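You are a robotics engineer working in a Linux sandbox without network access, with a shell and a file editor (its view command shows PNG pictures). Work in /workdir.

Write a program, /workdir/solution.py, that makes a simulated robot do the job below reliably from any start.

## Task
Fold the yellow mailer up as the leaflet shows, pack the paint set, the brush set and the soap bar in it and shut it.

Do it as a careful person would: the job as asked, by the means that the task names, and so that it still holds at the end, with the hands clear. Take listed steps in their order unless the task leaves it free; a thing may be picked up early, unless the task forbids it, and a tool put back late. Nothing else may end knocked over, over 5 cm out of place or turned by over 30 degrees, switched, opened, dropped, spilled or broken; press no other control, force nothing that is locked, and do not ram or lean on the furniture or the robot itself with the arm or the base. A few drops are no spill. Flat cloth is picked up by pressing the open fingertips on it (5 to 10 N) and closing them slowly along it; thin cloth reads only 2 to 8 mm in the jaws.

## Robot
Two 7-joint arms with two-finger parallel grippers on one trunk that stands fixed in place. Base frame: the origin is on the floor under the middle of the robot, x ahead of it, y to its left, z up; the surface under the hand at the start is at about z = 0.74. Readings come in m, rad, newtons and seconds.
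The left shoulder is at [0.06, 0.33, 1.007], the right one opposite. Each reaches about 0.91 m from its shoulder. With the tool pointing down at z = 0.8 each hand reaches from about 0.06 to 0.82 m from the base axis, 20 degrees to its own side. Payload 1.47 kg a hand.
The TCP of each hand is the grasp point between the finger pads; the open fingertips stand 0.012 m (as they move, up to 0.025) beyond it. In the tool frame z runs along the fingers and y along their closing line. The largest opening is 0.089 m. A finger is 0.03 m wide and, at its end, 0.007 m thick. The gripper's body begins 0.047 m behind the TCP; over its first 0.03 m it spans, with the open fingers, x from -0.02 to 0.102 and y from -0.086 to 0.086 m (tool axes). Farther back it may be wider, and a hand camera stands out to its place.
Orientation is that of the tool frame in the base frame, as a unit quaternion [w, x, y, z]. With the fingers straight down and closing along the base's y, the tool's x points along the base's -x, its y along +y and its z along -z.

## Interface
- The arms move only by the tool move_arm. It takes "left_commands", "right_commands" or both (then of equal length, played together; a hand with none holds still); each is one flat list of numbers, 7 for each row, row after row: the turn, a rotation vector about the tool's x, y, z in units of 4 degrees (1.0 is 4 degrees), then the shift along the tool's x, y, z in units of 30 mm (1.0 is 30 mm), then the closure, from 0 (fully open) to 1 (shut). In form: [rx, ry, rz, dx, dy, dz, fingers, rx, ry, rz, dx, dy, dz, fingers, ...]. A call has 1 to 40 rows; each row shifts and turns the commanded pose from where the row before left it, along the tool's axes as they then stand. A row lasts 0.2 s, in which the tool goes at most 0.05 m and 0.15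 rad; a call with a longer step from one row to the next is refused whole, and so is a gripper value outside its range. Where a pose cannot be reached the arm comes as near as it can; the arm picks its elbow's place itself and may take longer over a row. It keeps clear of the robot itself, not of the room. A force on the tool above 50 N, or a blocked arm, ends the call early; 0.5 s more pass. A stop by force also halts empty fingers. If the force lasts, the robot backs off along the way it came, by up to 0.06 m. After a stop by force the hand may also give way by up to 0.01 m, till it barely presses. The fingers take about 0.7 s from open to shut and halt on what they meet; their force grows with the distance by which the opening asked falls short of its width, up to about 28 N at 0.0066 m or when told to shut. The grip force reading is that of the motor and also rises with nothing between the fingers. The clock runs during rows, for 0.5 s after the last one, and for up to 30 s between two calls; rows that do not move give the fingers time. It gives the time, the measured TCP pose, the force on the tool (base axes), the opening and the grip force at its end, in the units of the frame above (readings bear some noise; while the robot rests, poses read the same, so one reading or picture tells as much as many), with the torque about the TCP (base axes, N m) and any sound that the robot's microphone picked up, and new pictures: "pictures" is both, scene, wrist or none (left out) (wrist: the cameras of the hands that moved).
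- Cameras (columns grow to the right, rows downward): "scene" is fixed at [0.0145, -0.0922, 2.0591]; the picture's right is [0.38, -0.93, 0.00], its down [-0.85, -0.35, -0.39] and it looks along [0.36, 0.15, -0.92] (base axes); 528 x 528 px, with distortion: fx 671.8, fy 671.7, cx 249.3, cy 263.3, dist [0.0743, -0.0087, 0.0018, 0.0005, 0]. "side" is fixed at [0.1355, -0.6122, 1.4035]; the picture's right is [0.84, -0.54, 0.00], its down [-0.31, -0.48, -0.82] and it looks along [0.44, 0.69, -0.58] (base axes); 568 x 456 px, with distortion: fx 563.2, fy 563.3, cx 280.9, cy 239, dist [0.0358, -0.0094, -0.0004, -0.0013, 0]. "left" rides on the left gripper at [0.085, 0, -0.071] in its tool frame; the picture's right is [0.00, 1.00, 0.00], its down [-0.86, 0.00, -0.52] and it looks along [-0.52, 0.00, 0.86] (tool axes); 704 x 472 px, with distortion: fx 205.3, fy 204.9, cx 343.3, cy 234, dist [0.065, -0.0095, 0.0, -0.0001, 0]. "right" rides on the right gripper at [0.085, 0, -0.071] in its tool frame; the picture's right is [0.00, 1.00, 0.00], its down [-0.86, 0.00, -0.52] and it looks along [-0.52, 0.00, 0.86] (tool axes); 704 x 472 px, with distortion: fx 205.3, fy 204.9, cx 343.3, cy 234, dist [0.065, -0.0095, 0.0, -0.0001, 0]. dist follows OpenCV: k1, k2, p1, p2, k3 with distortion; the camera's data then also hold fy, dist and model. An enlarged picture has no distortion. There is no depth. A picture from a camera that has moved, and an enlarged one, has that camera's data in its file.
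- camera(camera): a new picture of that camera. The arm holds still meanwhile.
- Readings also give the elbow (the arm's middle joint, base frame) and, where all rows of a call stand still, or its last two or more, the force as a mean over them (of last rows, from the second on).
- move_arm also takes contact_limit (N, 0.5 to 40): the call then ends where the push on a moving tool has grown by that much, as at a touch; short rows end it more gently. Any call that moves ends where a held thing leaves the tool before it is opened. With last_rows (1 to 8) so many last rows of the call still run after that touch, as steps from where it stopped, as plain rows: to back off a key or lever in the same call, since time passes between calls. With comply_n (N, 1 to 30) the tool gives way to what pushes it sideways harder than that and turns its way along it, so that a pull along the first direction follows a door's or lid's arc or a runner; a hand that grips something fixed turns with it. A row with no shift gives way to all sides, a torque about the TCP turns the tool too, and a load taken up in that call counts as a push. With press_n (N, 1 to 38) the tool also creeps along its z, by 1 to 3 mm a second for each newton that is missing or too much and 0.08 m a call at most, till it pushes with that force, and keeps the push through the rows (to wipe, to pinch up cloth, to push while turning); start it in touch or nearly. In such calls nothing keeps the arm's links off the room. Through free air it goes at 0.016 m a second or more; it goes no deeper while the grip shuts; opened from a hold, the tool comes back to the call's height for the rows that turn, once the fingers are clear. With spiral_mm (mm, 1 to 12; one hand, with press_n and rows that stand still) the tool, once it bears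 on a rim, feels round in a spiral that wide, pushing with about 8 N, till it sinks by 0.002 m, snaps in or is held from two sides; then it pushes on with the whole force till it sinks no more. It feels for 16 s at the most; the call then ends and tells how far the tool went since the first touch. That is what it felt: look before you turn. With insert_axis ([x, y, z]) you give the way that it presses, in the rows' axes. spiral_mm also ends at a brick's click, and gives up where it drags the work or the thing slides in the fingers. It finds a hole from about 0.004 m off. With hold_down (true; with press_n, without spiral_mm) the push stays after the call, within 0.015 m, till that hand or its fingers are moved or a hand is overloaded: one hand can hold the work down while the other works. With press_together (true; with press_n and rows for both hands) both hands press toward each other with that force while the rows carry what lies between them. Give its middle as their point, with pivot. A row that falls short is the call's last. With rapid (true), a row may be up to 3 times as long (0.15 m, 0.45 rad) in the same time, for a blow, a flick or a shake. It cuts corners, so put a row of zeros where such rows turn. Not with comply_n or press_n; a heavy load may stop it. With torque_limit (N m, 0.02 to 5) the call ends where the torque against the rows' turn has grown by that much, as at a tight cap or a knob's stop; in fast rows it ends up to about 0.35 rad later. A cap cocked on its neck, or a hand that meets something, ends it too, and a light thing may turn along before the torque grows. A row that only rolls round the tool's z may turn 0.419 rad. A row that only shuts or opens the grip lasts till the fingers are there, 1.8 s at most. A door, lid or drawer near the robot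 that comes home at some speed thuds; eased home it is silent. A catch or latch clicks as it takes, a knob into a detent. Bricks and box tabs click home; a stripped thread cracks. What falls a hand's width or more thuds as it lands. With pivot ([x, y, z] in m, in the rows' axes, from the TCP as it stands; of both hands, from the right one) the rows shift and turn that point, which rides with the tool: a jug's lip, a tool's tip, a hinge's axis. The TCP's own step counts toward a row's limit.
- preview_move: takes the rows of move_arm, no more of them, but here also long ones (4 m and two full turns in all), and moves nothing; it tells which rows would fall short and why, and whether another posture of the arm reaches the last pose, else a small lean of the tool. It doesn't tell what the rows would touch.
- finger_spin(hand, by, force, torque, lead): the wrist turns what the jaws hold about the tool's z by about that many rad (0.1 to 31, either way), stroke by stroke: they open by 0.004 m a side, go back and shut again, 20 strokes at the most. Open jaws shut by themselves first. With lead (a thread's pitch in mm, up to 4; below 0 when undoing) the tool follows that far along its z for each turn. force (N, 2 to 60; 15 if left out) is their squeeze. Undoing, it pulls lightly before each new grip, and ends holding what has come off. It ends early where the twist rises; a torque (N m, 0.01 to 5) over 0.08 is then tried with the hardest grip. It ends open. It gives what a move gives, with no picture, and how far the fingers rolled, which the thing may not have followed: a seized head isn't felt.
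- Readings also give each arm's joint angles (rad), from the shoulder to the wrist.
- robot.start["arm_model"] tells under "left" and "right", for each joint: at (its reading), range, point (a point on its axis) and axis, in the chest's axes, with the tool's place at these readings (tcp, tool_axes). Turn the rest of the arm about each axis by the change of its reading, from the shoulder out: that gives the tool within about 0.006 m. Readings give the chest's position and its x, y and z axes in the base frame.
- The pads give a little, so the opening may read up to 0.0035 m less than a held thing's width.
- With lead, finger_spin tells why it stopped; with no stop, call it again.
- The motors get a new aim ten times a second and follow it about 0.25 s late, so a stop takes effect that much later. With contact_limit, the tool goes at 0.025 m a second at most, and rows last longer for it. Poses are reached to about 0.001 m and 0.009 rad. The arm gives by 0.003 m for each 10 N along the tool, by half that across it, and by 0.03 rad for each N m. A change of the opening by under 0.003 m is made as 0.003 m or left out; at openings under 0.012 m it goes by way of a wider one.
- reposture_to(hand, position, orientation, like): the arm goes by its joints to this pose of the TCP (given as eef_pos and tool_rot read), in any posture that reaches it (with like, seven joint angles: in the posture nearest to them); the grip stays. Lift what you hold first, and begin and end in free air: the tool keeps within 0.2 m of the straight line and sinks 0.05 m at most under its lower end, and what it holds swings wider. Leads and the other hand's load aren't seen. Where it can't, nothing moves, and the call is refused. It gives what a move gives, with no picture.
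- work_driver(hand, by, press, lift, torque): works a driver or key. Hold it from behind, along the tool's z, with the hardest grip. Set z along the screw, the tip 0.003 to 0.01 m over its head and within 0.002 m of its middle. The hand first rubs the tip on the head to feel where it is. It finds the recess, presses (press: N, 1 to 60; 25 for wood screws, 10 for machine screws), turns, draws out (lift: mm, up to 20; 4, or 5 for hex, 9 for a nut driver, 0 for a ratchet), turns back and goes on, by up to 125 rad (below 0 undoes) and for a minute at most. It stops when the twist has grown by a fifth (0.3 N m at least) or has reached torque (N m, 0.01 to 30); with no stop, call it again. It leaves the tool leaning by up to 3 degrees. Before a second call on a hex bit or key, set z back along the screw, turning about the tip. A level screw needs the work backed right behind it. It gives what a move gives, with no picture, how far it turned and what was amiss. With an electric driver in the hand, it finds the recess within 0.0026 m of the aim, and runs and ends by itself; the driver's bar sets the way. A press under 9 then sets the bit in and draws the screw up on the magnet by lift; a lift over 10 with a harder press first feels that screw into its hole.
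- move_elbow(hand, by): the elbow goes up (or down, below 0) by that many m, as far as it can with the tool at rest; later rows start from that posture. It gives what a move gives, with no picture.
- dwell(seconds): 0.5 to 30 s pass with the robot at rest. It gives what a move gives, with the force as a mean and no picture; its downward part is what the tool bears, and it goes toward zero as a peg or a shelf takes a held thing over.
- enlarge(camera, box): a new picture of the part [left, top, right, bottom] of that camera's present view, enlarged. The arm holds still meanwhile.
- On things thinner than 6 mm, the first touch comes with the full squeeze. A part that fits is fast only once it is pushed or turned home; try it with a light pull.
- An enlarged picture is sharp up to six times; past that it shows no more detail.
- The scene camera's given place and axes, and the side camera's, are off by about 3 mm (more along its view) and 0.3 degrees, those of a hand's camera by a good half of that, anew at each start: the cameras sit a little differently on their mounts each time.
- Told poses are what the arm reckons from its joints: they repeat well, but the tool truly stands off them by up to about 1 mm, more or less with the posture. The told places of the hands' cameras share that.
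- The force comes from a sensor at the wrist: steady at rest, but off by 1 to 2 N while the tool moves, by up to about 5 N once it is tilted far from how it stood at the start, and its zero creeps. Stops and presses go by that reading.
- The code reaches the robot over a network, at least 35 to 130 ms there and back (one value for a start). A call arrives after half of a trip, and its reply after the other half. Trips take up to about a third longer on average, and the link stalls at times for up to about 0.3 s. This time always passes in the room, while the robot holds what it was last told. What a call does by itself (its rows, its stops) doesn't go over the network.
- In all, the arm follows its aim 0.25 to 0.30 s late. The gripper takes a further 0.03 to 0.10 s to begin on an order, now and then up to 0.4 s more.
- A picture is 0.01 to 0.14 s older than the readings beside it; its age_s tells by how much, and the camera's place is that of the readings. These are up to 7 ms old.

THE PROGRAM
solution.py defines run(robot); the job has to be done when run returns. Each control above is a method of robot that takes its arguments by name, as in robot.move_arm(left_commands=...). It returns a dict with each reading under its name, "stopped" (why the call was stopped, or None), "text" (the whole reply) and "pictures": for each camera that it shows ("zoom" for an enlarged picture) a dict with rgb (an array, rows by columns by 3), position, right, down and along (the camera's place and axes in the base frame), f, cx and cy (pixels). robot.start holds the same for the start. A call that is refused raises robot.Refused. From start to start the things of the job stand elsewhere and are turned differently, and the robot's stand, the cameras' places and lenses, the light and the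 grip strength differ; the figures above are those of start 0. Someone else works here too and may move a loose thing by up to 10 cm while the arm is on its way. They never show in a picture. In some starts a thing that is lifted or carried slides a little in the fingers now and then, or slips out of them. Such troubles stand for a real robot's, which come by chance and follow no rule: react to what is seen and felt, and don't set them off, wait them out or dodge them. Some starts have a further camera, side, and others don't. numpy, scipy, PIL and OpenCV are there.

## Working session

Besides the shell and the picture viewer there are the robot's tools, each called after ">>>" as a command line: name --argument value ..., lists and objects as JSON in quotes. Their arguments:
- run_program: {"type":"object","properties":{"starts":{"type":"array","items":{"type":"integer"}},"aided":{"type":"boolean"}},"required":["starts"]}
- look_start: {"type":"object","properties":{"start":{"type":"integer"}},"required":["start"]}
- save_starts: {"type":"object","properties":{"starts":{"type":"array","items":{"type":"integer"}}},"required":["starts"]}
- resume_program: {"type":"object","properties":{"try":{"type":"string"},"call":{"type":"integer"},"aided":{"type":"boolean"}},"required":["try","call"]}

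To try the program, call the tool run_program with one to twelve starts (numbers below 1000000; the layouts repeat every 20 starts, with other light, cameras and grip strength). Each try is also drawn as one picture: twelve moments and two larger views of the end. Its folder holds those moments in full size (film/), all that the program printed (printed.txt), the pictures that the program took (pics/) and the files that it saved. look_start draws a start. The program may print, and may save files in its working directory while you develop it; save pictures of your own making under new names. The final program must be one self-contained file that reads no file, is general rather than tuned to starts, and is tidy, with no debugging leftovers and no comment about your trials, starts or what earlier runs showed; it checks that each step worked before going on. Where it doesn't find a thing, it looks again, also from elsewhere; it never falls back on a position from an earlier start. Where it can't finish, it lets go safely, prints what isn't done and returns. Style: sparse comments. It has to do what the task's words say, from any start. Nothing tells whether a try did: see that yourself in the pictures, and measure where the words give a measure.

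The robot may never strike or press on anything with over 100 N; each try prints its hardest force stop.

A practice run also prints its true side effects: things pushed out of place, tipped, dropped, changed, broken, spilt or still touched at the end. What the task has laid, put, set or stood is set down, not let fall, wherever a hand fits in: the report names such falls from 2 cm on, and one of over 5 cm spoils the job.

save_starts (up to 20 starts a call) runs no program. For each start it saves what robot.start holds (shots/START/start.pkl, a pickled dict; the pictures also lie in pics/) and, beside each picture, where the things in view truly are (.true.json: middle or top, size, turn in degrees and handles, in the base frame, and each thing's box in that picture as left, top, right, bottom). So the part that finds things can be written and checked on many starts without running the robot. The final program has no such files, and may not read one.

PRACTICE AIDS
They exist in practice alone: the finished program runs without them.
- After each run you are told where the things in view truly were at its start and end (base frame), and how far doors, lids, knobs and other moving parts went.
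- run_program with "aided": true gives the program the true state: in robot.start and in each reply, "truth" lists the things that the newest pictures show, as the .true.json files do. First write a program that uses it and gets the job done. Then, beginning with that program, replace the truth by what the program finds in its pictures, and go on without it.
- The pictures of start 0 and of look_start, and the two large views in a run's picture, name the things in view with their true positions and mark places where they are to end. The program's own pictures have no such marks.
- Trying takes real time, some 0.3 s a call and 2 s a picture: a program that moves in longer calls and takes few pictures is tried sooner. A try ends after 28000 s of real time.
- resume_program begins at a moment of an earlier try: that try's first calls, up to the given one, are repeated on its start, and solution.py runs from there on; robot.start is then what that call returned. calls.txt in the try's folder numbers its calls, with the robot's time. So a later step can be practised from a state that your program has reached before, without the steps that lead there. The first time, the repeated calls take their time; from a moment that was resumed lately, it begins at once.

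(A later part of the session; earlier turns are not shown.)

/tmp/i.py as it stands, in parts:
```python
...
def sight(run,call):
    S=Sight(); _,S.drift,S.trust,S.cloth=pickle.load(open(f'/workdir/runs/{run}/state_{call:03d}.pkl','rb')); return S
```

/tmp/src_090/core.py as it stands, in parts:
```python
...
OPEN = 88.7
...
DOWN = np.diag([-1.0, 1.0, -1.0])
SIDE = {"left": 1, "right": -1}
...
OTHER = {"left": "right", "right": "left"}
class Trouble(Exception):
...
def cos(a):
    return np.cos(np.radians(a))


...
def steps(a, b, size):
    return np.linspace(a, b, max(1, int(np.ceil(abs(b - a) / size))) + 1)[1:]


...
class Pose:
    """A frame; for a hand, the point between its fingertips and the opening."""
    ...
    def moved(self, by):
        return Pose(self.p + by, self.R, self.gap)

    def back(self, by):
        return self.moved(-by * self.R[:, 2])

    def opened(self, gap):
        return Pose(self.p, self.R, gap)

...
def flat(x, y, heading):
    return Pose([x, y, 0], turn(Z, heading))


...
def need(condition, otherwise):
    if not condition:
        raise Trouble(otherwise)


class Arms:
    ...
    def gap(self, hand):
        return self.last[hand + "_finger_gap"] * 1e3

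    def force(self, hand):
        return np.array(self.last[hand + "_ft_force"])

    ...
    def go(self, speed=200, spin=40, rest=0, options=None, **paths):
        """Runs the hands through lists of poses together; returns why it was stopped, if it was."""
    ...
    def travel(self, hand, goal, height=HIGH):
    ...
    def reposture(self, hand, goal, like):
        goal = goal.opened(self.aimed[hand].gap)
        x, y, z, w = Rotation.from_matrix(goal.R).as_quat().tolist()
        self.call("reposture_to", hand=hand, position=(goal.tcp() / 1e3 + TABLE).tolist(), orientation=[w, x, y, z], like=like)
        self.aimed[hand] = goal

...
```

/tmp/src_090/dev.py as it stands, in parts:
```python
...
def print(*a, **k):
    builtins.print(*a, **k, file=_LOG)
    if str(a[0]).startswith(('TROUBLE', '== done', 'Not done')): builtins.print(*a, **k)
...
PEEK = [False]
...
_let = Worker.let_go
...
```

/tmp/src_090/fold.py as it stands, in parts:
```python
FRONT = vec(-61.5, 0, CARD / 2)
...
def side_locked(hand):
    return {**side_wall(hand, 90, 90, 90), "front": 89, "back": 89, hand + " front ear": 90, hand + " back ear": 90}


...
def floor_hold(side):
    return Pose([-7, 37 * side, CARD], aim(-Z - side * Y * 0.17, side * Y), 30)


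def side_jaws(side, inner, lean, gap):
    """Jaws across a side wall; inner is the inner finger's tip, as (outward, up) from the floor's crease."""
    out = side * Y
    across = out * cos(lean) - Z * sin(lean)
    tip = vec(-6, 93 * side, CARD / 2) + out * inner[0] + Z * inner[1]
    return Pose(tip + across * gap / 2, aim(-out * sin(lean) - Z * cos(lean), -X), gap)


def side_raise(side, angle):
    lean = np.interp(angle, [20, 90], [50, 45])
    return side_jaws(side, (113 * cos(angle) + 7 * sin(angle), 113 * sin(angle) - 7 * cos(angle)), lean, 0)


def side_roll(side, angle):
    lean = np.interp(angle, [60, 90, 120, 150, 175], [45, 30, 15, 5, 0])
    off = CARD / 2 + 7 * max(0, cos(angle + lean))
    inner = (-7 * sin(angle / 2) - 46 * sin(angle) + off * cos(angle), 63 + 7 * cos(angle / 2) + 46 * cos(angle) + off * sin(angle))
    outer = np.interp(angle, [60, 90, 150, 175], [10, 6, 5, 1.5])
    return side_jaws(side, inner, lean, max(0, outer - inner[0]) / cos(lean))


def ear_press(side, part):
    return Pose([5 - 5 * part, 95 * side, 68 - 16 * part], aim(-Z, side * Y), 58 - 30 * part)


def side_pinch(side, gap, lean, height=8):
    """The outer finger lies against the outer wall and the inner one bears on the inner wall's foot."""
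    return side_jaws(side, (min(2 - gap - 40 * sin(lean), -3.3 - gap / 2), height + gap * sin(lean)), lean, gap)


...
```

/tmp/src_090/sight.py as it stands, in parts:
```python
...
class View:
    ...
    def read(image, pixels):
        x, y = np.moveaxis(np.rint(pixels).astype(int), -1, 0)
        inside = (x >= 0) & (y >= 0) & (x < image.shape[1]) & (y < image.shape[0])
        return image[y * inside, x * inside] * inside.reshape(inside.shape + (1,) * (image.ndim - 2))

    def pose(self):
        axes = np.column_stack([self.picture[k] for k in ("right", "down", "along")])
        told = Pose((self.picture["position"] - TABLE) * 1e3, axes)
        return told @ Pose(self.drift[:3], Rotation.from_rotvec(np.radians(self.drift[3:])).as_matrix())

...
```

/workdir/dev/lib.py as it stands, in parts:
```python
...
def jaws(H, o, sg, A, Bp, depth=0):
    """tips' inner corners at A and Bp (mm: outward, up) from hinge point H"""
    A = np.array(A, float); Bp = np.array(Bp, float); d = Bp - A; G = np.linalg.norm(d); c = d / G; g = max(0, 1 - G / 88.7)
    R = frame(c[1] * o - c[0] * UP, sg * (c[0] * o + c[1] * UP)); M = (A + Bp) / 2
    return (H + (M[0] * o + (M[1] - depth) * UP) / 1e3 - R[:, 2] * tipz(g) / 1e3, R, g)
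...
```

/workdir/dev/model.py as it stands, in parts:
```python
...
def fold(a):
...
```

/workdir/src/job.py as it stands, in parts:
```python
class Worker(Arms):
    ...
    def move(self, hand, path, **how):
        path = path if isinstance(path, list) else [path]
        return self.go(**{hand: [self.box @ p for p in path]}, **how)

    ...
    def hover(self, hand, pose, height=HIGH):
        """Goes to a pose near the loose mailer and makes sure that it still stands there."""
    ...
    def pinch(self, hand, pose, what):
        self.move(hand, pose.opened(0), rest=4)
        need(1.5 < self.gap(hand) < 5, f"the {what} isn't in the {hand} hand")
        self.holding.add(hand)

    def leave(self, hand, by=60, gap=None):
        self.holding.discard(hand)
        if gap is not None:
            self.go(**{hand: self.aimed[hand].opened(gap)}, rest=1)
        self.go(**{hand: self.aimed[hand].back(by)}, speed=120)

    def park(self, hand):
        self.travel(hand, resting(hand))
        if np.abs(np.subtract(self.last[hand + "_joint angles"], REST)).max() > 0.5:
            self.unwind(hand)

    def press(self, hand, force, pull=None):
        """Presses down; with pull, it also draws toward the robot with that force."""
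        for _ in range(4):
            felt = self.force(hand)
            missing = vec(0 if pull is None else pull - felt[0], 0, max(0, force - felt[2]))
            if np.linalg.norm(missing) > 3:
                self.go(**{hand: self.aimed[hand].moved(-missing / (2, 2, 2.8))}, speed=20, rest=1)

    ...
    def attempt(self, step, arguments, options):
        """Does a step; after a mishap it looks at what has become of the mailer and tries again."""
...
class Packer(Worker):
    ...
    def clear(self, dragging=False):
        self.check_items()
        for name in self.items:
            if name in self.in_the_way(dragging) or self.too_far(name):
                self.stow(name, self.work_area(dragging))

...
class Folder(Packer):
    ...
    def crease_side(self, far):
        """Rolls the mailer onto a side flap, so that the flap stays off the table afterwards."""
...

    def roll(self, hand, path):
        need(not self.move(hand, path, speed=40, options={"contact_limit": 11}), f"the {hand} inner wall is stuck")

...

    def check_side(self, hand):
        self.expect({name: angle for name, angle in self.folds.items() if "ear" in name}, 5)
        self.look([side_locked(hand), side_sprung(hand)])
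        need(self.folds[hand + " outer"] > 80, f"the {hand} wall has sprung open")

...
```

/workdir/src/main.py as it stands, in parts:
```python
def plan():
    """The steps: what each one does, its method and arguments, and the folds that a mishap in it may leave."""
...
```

```bash
cd /workdir; cat runs/093_start69/log.txt | cut -c1-260
```

```text
   start l aim[ 0.7 94.1 47. ] at[ 0.7 94.1 47. ] g29.6 F[0.2 0.1 5.7] r aim[ -6.  -81.9   7.9] at[ -6.8 -82.4   9.2] g32.8 F[-0.4 -0.8  1.7] back~88.1 ri:60.6 ro:90.1 rt:98.8 lbe:84.3 lfe:81.9 front:90.9 back:89.1 [519.  -3.   0.]
   off l aim[ 5. 95. 80.] at[ 2.7 95.7 76. ] g57.6 F[-0.2 -0.2 -0.2] back~74.0 rbe:85.3 lbe:83.4 lfe:80.9 lo:0.6 front:76.6 lt:-0.0 rfe:85.7 [519.   2.   0.]
   in l aim[ 0. 95. 52.] at[ 0.1 94.9 53.5] g27.2 F[-0.6  0.4  8.8] back~88.1 rfe:88.1 lfe:81.4 lbe:84.2 rbe:88.8 lo:0.6 lt:-0.0 [519.   2.   0.]
 #13 t491 r [512.3 -82.   23.9] e[-1.  -2.1 16.2] a9.5 F[0.  1.5 0.1] g32.0 stopped in row 7 (right hand): the held thing left the tool; the commanded pose is now the measured one
   pressed again #14 l [ 1.5 94.5 54.3] g26.8 F[-0.9  0.6  6.5]
   low l aim[ 0. 95. 52.] at[ 1.7 94.3 54.3] g26.8 F[-0.6 -0.5  7.1] r aim[ -6.  -81.9   7.9] at[ -5.7 -81.    9.5] g32.8 F[-0.1  3.5  1.3] back~87.5 ri:63.0 ro:89.1 rfe:89.5 rt:98.0 rbe:89.5 lbe:83.7 lfe:80.6 front:87.5 back:89.4 [520.   1.   0.]
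   du0 dz2 l aim[ 0. 95. 50.] at[ 1.5 94.3 54.2] g27.2 F[ 0.1 -0.6  7.5] back~87.9 rfe:89.5 lbe:83.7 lfe:80.5 lo:0.5 front:87.6 lt:-0.0 back:89.4 [520.   1.   0.]
   du0 dz4 l aim[ 0. 95. 48.] at[ 2.6 94.1 53.4] g27.2 F[ 0.1 -0.1 10. ] back~87.5 rfe:89.5 lbe:84.0 lfe:80.9 lo:0.5 front:88.7 lt:-0.0 back:89.7 [520.   1.   0.]
   du0 dz6 l aim[ 0. 95. 46.] at[ 3.2 94.2 52.6] g27.6 F[ 0.1 -0.1 11. ] back~87.0 rfe:89.5 lbe:84.0 lfe:80.8 lo:0.5 front:89.9 lt:-0.0 back:90.2 [520.   1.   0.]
   du0 dz8 l aim[ 0. 95. 44.] at[ 2.3 93.9 50.9] g28.4 F[-0.8  0.1 11.3] back~87.5 rfe:89.5 lbe:84.4 lfe:81.1 lo:0.5 front:91.2 lt:-0.0 back:90.8 [520.   1.   0.]
   du0 dz10 l aim[ 0. 95. 42.] at[ 3.1 93.2 49.1] g28.8 F[-1.6  0.1 12.6] back~87.2 lbe:85.1 lfe:81.9 lo:0.5 front:91.2 lt:-0.0 back:90.8 [520.   1.   0.]
   du0 dz7 l aim[ 0. 95. 45.] at[ 1.3 94.4 48.1] g28.4 F[ 0.  -0.6  5.9] back~88.1 lbe:84.1 lfe:80.8 lo:0.5 lt:-0.0 front:91.2 back:90.9 [520.   1.   0.]
   du0 dz5 l aim[ 0. 95. 47.] at[ 0.6 94.9 48.3] g28.0 F[-0.2 -0.7  3.8] back~88.1 lbe:83.6 lfe:80.1 lo:0.5 lt:-0.0 front:91.1 back:90.9 [520.   1.   0.]
   du0 dz3 l aim[ 0. 95. 49.] at[ 0.  94.7 49.4] g28.0 F[ 0.2 -0.6  3.3] back~88.4 lbe:82.6 lfe:79.1 lo:0.5 front:91.0 lt:-0.0 back:90.0 [520.  -1.   0.]
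   off l aim[ 8. 95. 80.] at[ 8.5 94.8 79.1] g57.6 F[ 0.2 -0.3 -0.2] back~74.3 rbe:85.0 lbe:81.6 lfe:78.2 lo:0.6 front:77.9 lt:-0.0 rfe:85.8 [520.   1.   0.]
   in l aim[ 3. 95. 52.] at[ 5.4 93.8 57. ] g27.2 F[ 0.3 -0.1  8.7] back~86.3 rfe:85.8 rbe:88.4 lbe:83.6 lfe:78.4 lo:0.6 lt:-0.0 [520.   1.   0.]
   low l aim[ 3. 95. 52.] at[ 4.6 94.  56.1] g27.2 F[-0.2 -0.2  7.3] r aim[ -6.  -81.9   7.9] at[ -6.8 -82.1   7.5] g32.4 F[0.1 2.2 0.6] back~86.5 ri:100.6 ro:89.1 rfe:89.3 rt:62.8 rbe:89.5 lbe:83.0 lfe:77.1 front:81.2 back:89.7 [520.   1.   0.]
   du3 dz2 l aim[ 3. 95. 50.] at[ 4.9 93.9 55.7] g27.6 F[-1.8  0.6 11. ] back~86.1 rfe:89.3 lbe:83.0 lfe:77.1 lo:0.6 front:81.6 lt:-0.0 back:89.9 [520.   1.   0.]
   du3 dz4 l aim[ 3. 95. 48.] at[ 5.6 93.6 55. ] g27.6 F[-2.   0.7 12.7] back~86.1 rfe:89.3 lbe:83.5 lfe:77.5 lo:0.6 front:82.3 lt:-0.0 back:90.5 [520.   1.   0.]
   du3 dz6 l aim[ 3. 95. 46.] at[ 5.7 93.4 52.1] g28.0 F[-0.2 -0.1  9.5] back~86.1 rfe:89.4 lbe:84.2 lfe:77.6 lo:0.6 front:86.1 lt:-0.0 back:90.6 [520.   1.   0.]
   du3 dz8 l aim[ 3. 95. 44.] at[ 5.4 94.1 48.5] g28.8 F[-0.3 -0.2  8.1] back~86.5 rfe:89.5 lbe:83.8 lfe:76.8 lo:0.6 lt:-0.0 front:88.7 back:90.3 [521.   1.   0.]
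   du3 dz10 l aim[ 3. 95. 42.] at[ 5.9 94.  48.2] g28.4 F[-1.2  0.4 10.8] back~86.5 rfe:89.5 lbe:83.9 lfe:76.8 lo:0.6 lt:-0.0 front:89.1 back:90.2 [521.   1.   0.]
   du3 dz7 l aim[ 3. 95. 45.] at[ 4.3 94.1 48.4] g28.8 F[-0.5 -0.2  6.9] back~87.0 rfe:89.5 lbe:83.6 lfe:76.5 lo:0.6 lt:-0.0 front:88.5 back:90.2 [521.   1.   0.]
   du3 dz5 l aim[ 3. 95. 47.] at[ 4.1 94.4 48.6] g28.8 F[-0.5 -0.6  5.6] back~87.0 rfe:89.4 lbe:83.5 lfe:76.3 lo:0.6 lt:-0.0 front:88.2 back:90.1 [521.   1.   0.]
   du3 dz3 l aim[ 3. 95. 49.] at[ 3.2 94.8 49.5] g28.4 F[-0.4 -0.4  3.7] back~87.5 rfe:89.4 lbe:82.8 lfe:75.7 lo:0.6 lt:-0.0 front:87.0 back:89.5 [521.   0.   0.]
```

```bash
cd /workdir
python3 - <<'E'
p='src/job.py'; s=open(p).read()
old=s[s.index('    def roll(self, hand, path):'):s.index('    def check_side(self')]
new='''    def roll(self, hand, start, end):
        """Swings the inner wall on; where it snags, it is eased back and tried again."""
        for _ in range(3):
            if not self.move(hand, [side_roll(SIDE[hand], a) for a in steps(start, end, 5)], speed=40, options={"contact_limit": 11}):
                return
            self.move(hand, side_roll(SIDE[hand], start), speed=40)
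        raise Trouble(f"the {hand} inner wall is stuck")

    def press_ears(self, hand):
        """Pressing on the far ears holds the mailer and pulls the front and back walls upright."""
        self.travel(hand, self.box @ ear_press(SIDE[hand], 0).moved(Z * 5), 90)
        self.move(hand, [ear_press(SIDE[hand], t) for t in np.linspace(0, 1, 6)], speed=15, rest=1)
        need(self.force(hand)[2] > 2, f"the {hand} ears aren't held down")

    def lock_tabs(self, hand):
        """Swings the inner wall's tabs over their slots; rocking the eased jaws works them in."""
        side = SIDE[hand]
        self.move(hand, [side_pinch(side, *s) for s in ((29, -4), (25, -2), (21, -1), (17, 0), (13, 0), (8, 0), (0, 0))], rest=3)
        self.note("pinched", hand, OTHER[hand])
        rocking = [side_jaws(side, (-7, height), lean, 14) for height, lean in ((8, -6), (8, -6), (5, -11), (5, -11), (5, -11), (3, -3))]
        for _ in range(4 if self.gap(hand) < 14 else 0):
            caught = self.clicks
            self.move(hand, rocking, spin=4, rest=1)
            self.note("swept", hand, OTHER[hand])
            if caught:
                break

    def raise_side(self, hand):
        """Brings a side wall upright, with its inner wall level over the mailer."""
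        side, holder = SIDE[hand], OTHER[hand]
        rolled = self.folds[hand + " top"] + self.folds[hand + " inner"] > 70
        bare_ears = self.folds[holder + " inner"] < 45
        self.clear()
        if self.folds[hand + " outer"] < 15:
            self.crease_side(hand)
        self.hover(holder, floor_hold(-side).back(80), 100)
        if rolled and bare_ears:
            self.press_ears(holder)
        else:
            self.move(holder, floor_hold(-side).back(10), speed=80)
            self.move(holder, floor_hold(-side), speed=25)
            self.press(holder, 18)
        first = side_raise(side, 10).moved(side * Y * 30)
        if rolled:
            first = side_roll(side, 60).opened(OPEN).moved(side * Y * 60 * cos(self.folds[hand + " outer"]))
        self.go(**{hand: self.aimed[hand].opened(first.gap)})
        self.reposture(hand, self.box @ first.moved(Z * 150 + side * Y * 30), [-1.6, 1.3, 1.2, 2.45, -0.7, 0.7, -2.9])
        self.move(hand, first.moved(Z * 25))
        self.move(hand, [first] + [side_raise(side, a) for a in np.arange(10, 91, 10) if not rolled], speed=70)
        self.move(hand, [side_roll(side, a) for a in steps(50 if rolled else 0, 85, 10)], speed=40)
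        self.note("rolled", hand, holder)
        if bare_ears and not rolled:
            self.press_ears(holder)

    def roll_side(self, hand):
        side, holder = SIDE[hand], OTHER[hand]
        self.raise_side(hand)
        firm = eased = self.aimed[holder]
        if self.folds[holder + " inner"] < 45:
            # The near ears must be right down while the wall's top folds, but the end walls mustn't pinch it afterwards.
            firm, eased = firm.moved(-Z * 9), firm.moved(-Z)
        self.note("held", hand, holder)
        self.roll(hand, 85, 115)
        self.note("half", hand, holder)
        self.go(**{holder: firm}, speed=15, rest=1)
        self.roll(hand, 115, 155)
        self.clicks = 0
        # Where the tabs don't catch, the mailer is set free to centre itself in the jaws.
        for lift in (0, 20, 0, 20):
            self.move(hand, side_pinch(side, 33, -5), speed=25)
            self.note("low", hand, holder)
            self.go(**{holder: eased.moved(Z * lift)}, speed=20)
            self.lock_tabs(hand)
            if self.clicks:
                break
        self.move(hand, side_pinch(side, 32, 0, 12).moved(side * Y * 8), speed=30)
        self.leave(hand, 70)
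        self.leave(holder, 70)
        if not self.clicks:
            self.check_side(hand)
        self.move(hand, [Pose([-4, 89 * side, z], DOWN, 0) for z in (82, 80, 78, 76, 66)], speed=30)
        self.press(hand, 27)
        self.note("seated", hand)
        need(self.clicks or self.pose(hand).p[2] < 66.4, f"the {hand} wall's tabs aren't in their slots")
        self.leave(hand, 50)
        self.park(holder)
        self.park(hand)
        self.check_side(hand)

'''
s=s.replace(old,new); open(p,'w').write(s)
p='src/fold.py'; s=open(p).read()
s=s.replace('[10, 6, 5, 1.5]','[10, 7, 6, 1.5]').replace('Pose([5 - 5 * part, 95 * side','Pose([5 - 6.5 * part, 95 * side')
open(p,'w').write(s)
E
(cat /tmp/built.py; cat <<'E'
def trial(A):
    PEEK[0] = {'half','low','pinched','swept','rolled'}; A.items = {}; A.packed = {}
    A.box = flat(520.5, 1, 0); A.edge = 300; A.bench = flat(520, 0, 0); A.clear = lambda *a: None
    A.folds.update(side_locked('right')); A.folds.update({'left front ear': 84, 'left back ear': 84, 'left outer': 27})
    A.aimed['right'] = A.box @ floor_hold(-1).moved(-Z * 5)
    A.sight.cloth = pickle.load(open('/workdir/runs/090_start77/state_284.pkl', 'rb'))[3]
    _let(A); first = A.roll_side; tries = [0]
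    def step(h):
        tries[0] += 1
        if tries[0] == 1: raise Trouble('pretend')
        if tries[0] > 3: raise SystemExit
        first(h)
    A.roll_side = step
    s = list(plan())[6]
    try: print(A.attempt(*s[1:]))
    except SystemExit: pass
E
) | ./mk; grep -n "cloth" src/sight.py | head
```

```text
96:    def sort(self, cloth):
98:        r, g, b = np.log(self.rgb / cloth).astype(np.float32).transpose(2, 0, 1)
160:        self.cloth = {}
166:        if name not in self.cloth:
169:            self.cloth[name] = np.median(colours[bluish], 0) if bluish.sum() > 300 else vec(112, 128, 138)
170:        view.sort(self.cloth[name])
```

>>> resume_program --try "079_start77" --call 294 --aided true

```text
start 77: the program crashed; ended at 613 s after 11 calls; force stops 0; side effects: none; picture: runs/094_start77/film.png
truly, at the start (base frame, m): yellow mailer middle [0.474, 0.013, 0.741], turned -60.0 degrees; paint set middle [0.462, 0.258, 0.749], turned 58.0 degrees; yellow mailer inside top [0.477, 0.015, 0.743], turned -60.0 degrees; brush set middle [0.459, -0.476, 0.748], turned -21.0 degrees; soap bar middle [0.602, 0.367, 0.749], turned 167.0 degrees; yellow mailer right inner wall middle [0.571, -0.155, 0.741], turned to 0.0 degrees (shut 90.0, open 0.0); yellow mailer right wall top middle [0.554, -0.125, 0.741], turned to 0.0 degrees (shut 90.0, open 0.0); yellow mailer right outer wall middle [0.536, -0.095, 0.741], turned to 0.0 degrees (shut 90.0, open 0.0); yellow mailer right front ear middle [0.453, -0.135, 0.741], turned to -0.0 degrees (shut 90.0, open 0.0); yellow mailer right back ear middle [0.612, -0.043, 0.741], turned to 0.0 degrees (shut 90.0, open 0.0); yellow mailer left wall top middle [0.394, 0.151, 0.741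], turned to 0.0 degrees (shut 90.0, open 0.0); yellow mailer left inner wall middle [0.376, 0.181, 0.741], turned to 0.0 degrees (shut 90.0, open 0.0); yellow mailer left outer wall middle [0.411, 0.121, 0.741], turned to 0.0 degrees (shut 90.0, open 0.0); yellow mailer left back ear middle [0.494, 0.16, 0.741], turned to 0.0 degrees (shut 90.0, open 0.0); yellow mailer left front ear middle [0.336, 0.068, 0.741], turned to -0.0 degrees (shut 90.0, open 0.0); yellow mailer right lid wing middle [0.687, 0.015, 0.741], turned to 0.0 degrees (shut 90.0, open 0.0)
truly, at the end (base frame, m): yellow mailer middle [0.52, 0.001, 0.741], turned -90.0 degrees; paint set middle [0.52, 0.504, 0.749], turned 0.0 degrees; yellow mailer inside top [0.524, 0.001, 0.743], turned -90.0 degrees; brush set middle [0.459, -0.476, 0.748], turned -21.0 degrees; soap bar middle [0.521, 0.41, 0.749], turned -180.0 degrees; yellow mailer left inner wall middle [0.519, 0.118, 0.822], turned to 17.2 degrees (shut 90.0, open 0.0); yellow mailer left wall top middle [0.519, 0.135, 0.792], turned to 53.9 degrees (shut 90.0, open 0.0); yellow mailer left lid wing middle [0.588, 0.106, 0.865], turned to -0.4 degrees (shut 90.0, open 0.0); yellow mailer right lid wing middle [0.589, -0.104, 0.865], turned to 0.2 degrees (shut 90.0, open 0.0); yellow mailer right wall top middle [0.52, -0.09, 0.804], turned to 91.3 degrees (shut 90.0, open 0.0); yellow mailer left outer wall middle [0.519, 0.115, 0.765], turned to 48.8 degrees (shut 90.0, open 0.0); yellow mailer left front ear middle [0.483, 0.093, 0.773], turned to 84.1 degrees (shut 90.0, open 0.0); yellow mailer right outer wall middle [0.52, -0.093, 0.773], turned to 89.5 degrees (shut 90.0, open 0.0); yellow mailer right inner wall middle [0.52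, -0.086, 0.773], turned to 88.0 degrees (shut 90.0, open 0.0); yellow mailer left back ear middle [0.555, 0.093, 0.773], turned to 84.3 degrees (shut 90.0, open 0.0); yellow mailer tuck flap middle [0.595, 0.001, 0.952], turned to 0.0 degrees (shut 90.0, open 0.0)
truly, parts that move: yellow mailer right inner wall turns from 90 (shut) to 0 (open) degrees: 0 at the start, 0 to 88 on the way, 88 at the end; yellow mailer right wall top turns from 90 (shut) to 0 (open) degrees: 0 at the start, 0 to 91.4 on the way, 91.3 at the end; yellow mailer right outer wall turns from 90 (shut) to 0 (open) degrees: 0 at the start, 0 to 89.6 on the way, 89.5 at the end; yellow mailer right front ear turns from 90 (shut) to 0 (open) degrees: -0 at the start, -0 to -0 on the way, -0 at the end; yellow mailer right back ear turns from 90 (shut) to 0 (open) degrees: 0 at the start, 0 to 0 on the way, 0 at the end; yellow mailer left wall top turns from 90 (shut) to 0 (open) degrees: 0 at the start, 0 to 99.4 on the way, 53.9 at the end; yellow mailer left inner wall turns from 90 (shut) to 0 (open) degrees: 0 at the start, 0 to 39 on the way, 17.2 at the end; yellow mailer left outer wall turns from 90 (shut) to 0 (open) degrees: 0 at the start, 0 to 90.3 on the way, 48.8 at the end
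Traceback (most recent call last):
  File "solution.py", line 877, in attempt
    getattr(self, step)(*arguments)
    ~~~~~~~~~~~~~~~~~~~^^^^^^^^^^^^
  File "solution.py", line 1641, in step
    if tries[0] == 1: raise Trouble('pretend')
                      ^^^^^^^^^^^^^^^^^^^^^^^^
<run_path>.Trouble: pretend

During handling of the above exception, another exception occurred:

Traceback (most recent call last):
  File "solution.py", line 1600, in run
    try: trial(A)
         ~~~~~^^^
  File "solution.py", line 1646, in trial
    try: print(A.attempt(*s[1:]))
               ~~~~~~~~~^^^^^^^^
  File "solution.py", line 881, in attempt
    self.let_go()
    ~~~~~~~~~~~^^
  File "solution.py", line 1591, in _lg
    NOW.clear(); s.shoot(); print('   truly', _angles(), *[f"{n} {vec(*TR[n]['centre']) * 1e3 - Z * 740}" for n in ITEMS if n in TR]); keep(s)
                                                                                                                                       ~~~~^^^
  File "solution.py", line 1576, in keep
    pickle.dump((d, A.sight.drift, A.sight.trust, A.sight.cloth), open(f'state_{NC[0]:03d}.pkl', 'wb'))
    ~~~~~~~~~~~^^^^^^^^^^^^^^^^^^^^^^^^^^^^^^^^^^^^^^^^^^^^^^^^^^^^^^^^^^^^^^^^^^^^^^^^^^^^^^^^^^^^^^^^
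AttributeError: Can't get local object 'trial.<locals>.<lambda>'
```

```bash
cd /workdir; cat runs/094_start77/log.txt | cut -c1-300
```

```text
 #7 reposture left [ 0.1 -0.3 -0.5  2.3  0.4  1.4  1.1]
roll side: pretend
  MISHAP #8 l [399.8 370.  265.2] g88.9 F[-1.4 -0.7 -1.5] [ 0.1 -0.3 -0.5  2.3  0.4  1.4  1.1] r [ 399.3 -370.4  262.5] g88.4 F[0.7 0.  0.1] [ 0.  -0.3 -0.5  2.3  0.4  1.4  1. ]
   truly lbe:84 lfe:84 li:17 lo:49 lt:54 soap bar [521. 410.   9.] paint set [520. 504.   9.] brush set [ 459. -476.    8.]
```

```bash
cd /workdir; ls; wc -l src/*.py; cat mk; cat mkfinal; cat /tmp/built.py
```

```text
__pycache__
dev
mk
mkfinal
pics
runs
shots
solution.py
src
start0
state_ears.pkl
  291 src/core.py
   98 src/dev.py
  172 src/fold.py
  702 src/job.py
   26 src/main.py
  313 src/sight.py
 1602 total
#!/bin/bash
cd /workdir; cat src/core.py src/fold.py src/sight.py src/job.py src/main.py src/dev.py - > solution.py; python3 -m py_compile solution.py
#!/usr/bin/env python3
import re, py_compile, sys
parts = [open(f'/workdir/src/{n}.py').read() for n in ('core', 'fold', 'sight', 'job', 'main')]
s = ''.join(parts)
s = s.replace('    def log(self, hands, stopped):\n        pass\n\n', '')
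s = ''.join(l for l in s.splitlines(True) if not re.match(r'\s*(self\.note\(|self\.log\(|self\.share = )', l))
out = sys.argv[1] if len(sys.argv) > 1 else '/workdir/solution.py'
open(out, 'w').write(s)
compile(s, out, 'exec')
assert not re.search(r'\bnote\b|\bTR\b|truth|open\(', s)
names = re.findall(r'^\s*def (\w+)|^(\w+) = |^class (\w+)', s, re.M)
for n in (''.join(t) for t in names):
    if not n.startswith('__') and len(re.findall(r'\b' + n + r'\b', s)) < 2: print('unused', n)
print(len(s.splitlines()), 'lines')
def built(A, **more):
    for h in SIDE: A.folds.update(side_locked(h))
    A.folds.update(more); A.items, A.packed = {}, {}
def peek(A, tag, *hands):
    NOW.clear(); A.call('camera', camera='scene')
    for h in hands: A.call('camera', camera=h)
    t = _truth(); N = {_name(n): a for n, a in NOW.items()}
    print('  ', tag, f'#{NC[0]}', *[f"{h[0]} {(A.box.inverse() @ A.pose(h)).p} g{A.gap(h):.1f} F{A.force(h)}" for h in SIDE], t and vec(*t.p[:2], t.heading), *[f'{k}:{N[k]:.1f}' for k in ('lid', 'tuck', 'back', 'front', 'left wing', 'right wing') if k in N])
def old_reach(lid):
    tip = lambda a: tuck_frame(a, 55) @ vec(38, 0, 0)
    return tuck_jaws(55, 55).moved(tip(lid) - tip(55))
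def tucktest(A, dx=0, dz=0, many=True):
    built(A, lid=32, **{'left wing': 86, 'right wing': 86})
    A.box = flat(525, 0, 0); P = lambda tag: peek(A, tag, 'left', 'right'); P('start'); t = _truth()
    A.aimed['right'] = t @ rim_hold(-1).moved(vec(-5, 0, -12))
    A.box = t.moved(vec(dx, 0, dz))
    A.travel("left", A.box @ tuck_reach(15), 0)
    A.move("left", [tuck_reach(a) for a in steps(15, 44, 8)], speed=60); P('down')
    for a, b in ((55, 80), (80, 100), (100, 120)) if many else ((55, 120),):
        A.move("left", [tuck_jaws(44, x) for x in steps(a, b, 5)], speed=40); P(f'tuck{b}')
    for a, b in ((44, 59), (59, 64), (64, 69), (69, 74)) if many else ((44, 74),):
        A.move("left", [tuck_in(x) for x in steps(a, b, 2.5)], speed=30); P(f'lid{b}')
    if many: A.move("left", lid_push(80), speed=30); P('open')
    A.move("left", [lid_push(a) for a in np.linspace(80, 93, 4)], speed=30, rest=1); P('shut')
def walls(A, tag, *cams):
    NOW.clear(); TR.clear(); A.shoot(); N = {_name(n): a for n, a in NOW.items()}; t = _truth() or A.box
    w = [(TR[n]['centre'][0] * 1e3 - t.p[0] - 61.5) for n in ('left lid wing', 'right lid wing') if n in TR]
    print('  ', tag, *[f"{h[0]} aim{(A.box.inverse() @ A.aimed[h]).p} at{(A.box.inverse() @ A.pose(h)).p} g{A.gap(h):.1f} F{A.force(h)}" for h in cams], 'back~%.1f' % (90 - np.mean(w) / 2.16) if w else '',
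          *[f'{_sh(k)}:{N[k]:.1f}' for k in N if re.search('^front|^back|ear|(%s) (top|inner|outer)' % (cams[-1] if cams else 'x'), k)], vec(*t.p[:2], t.heading))
```

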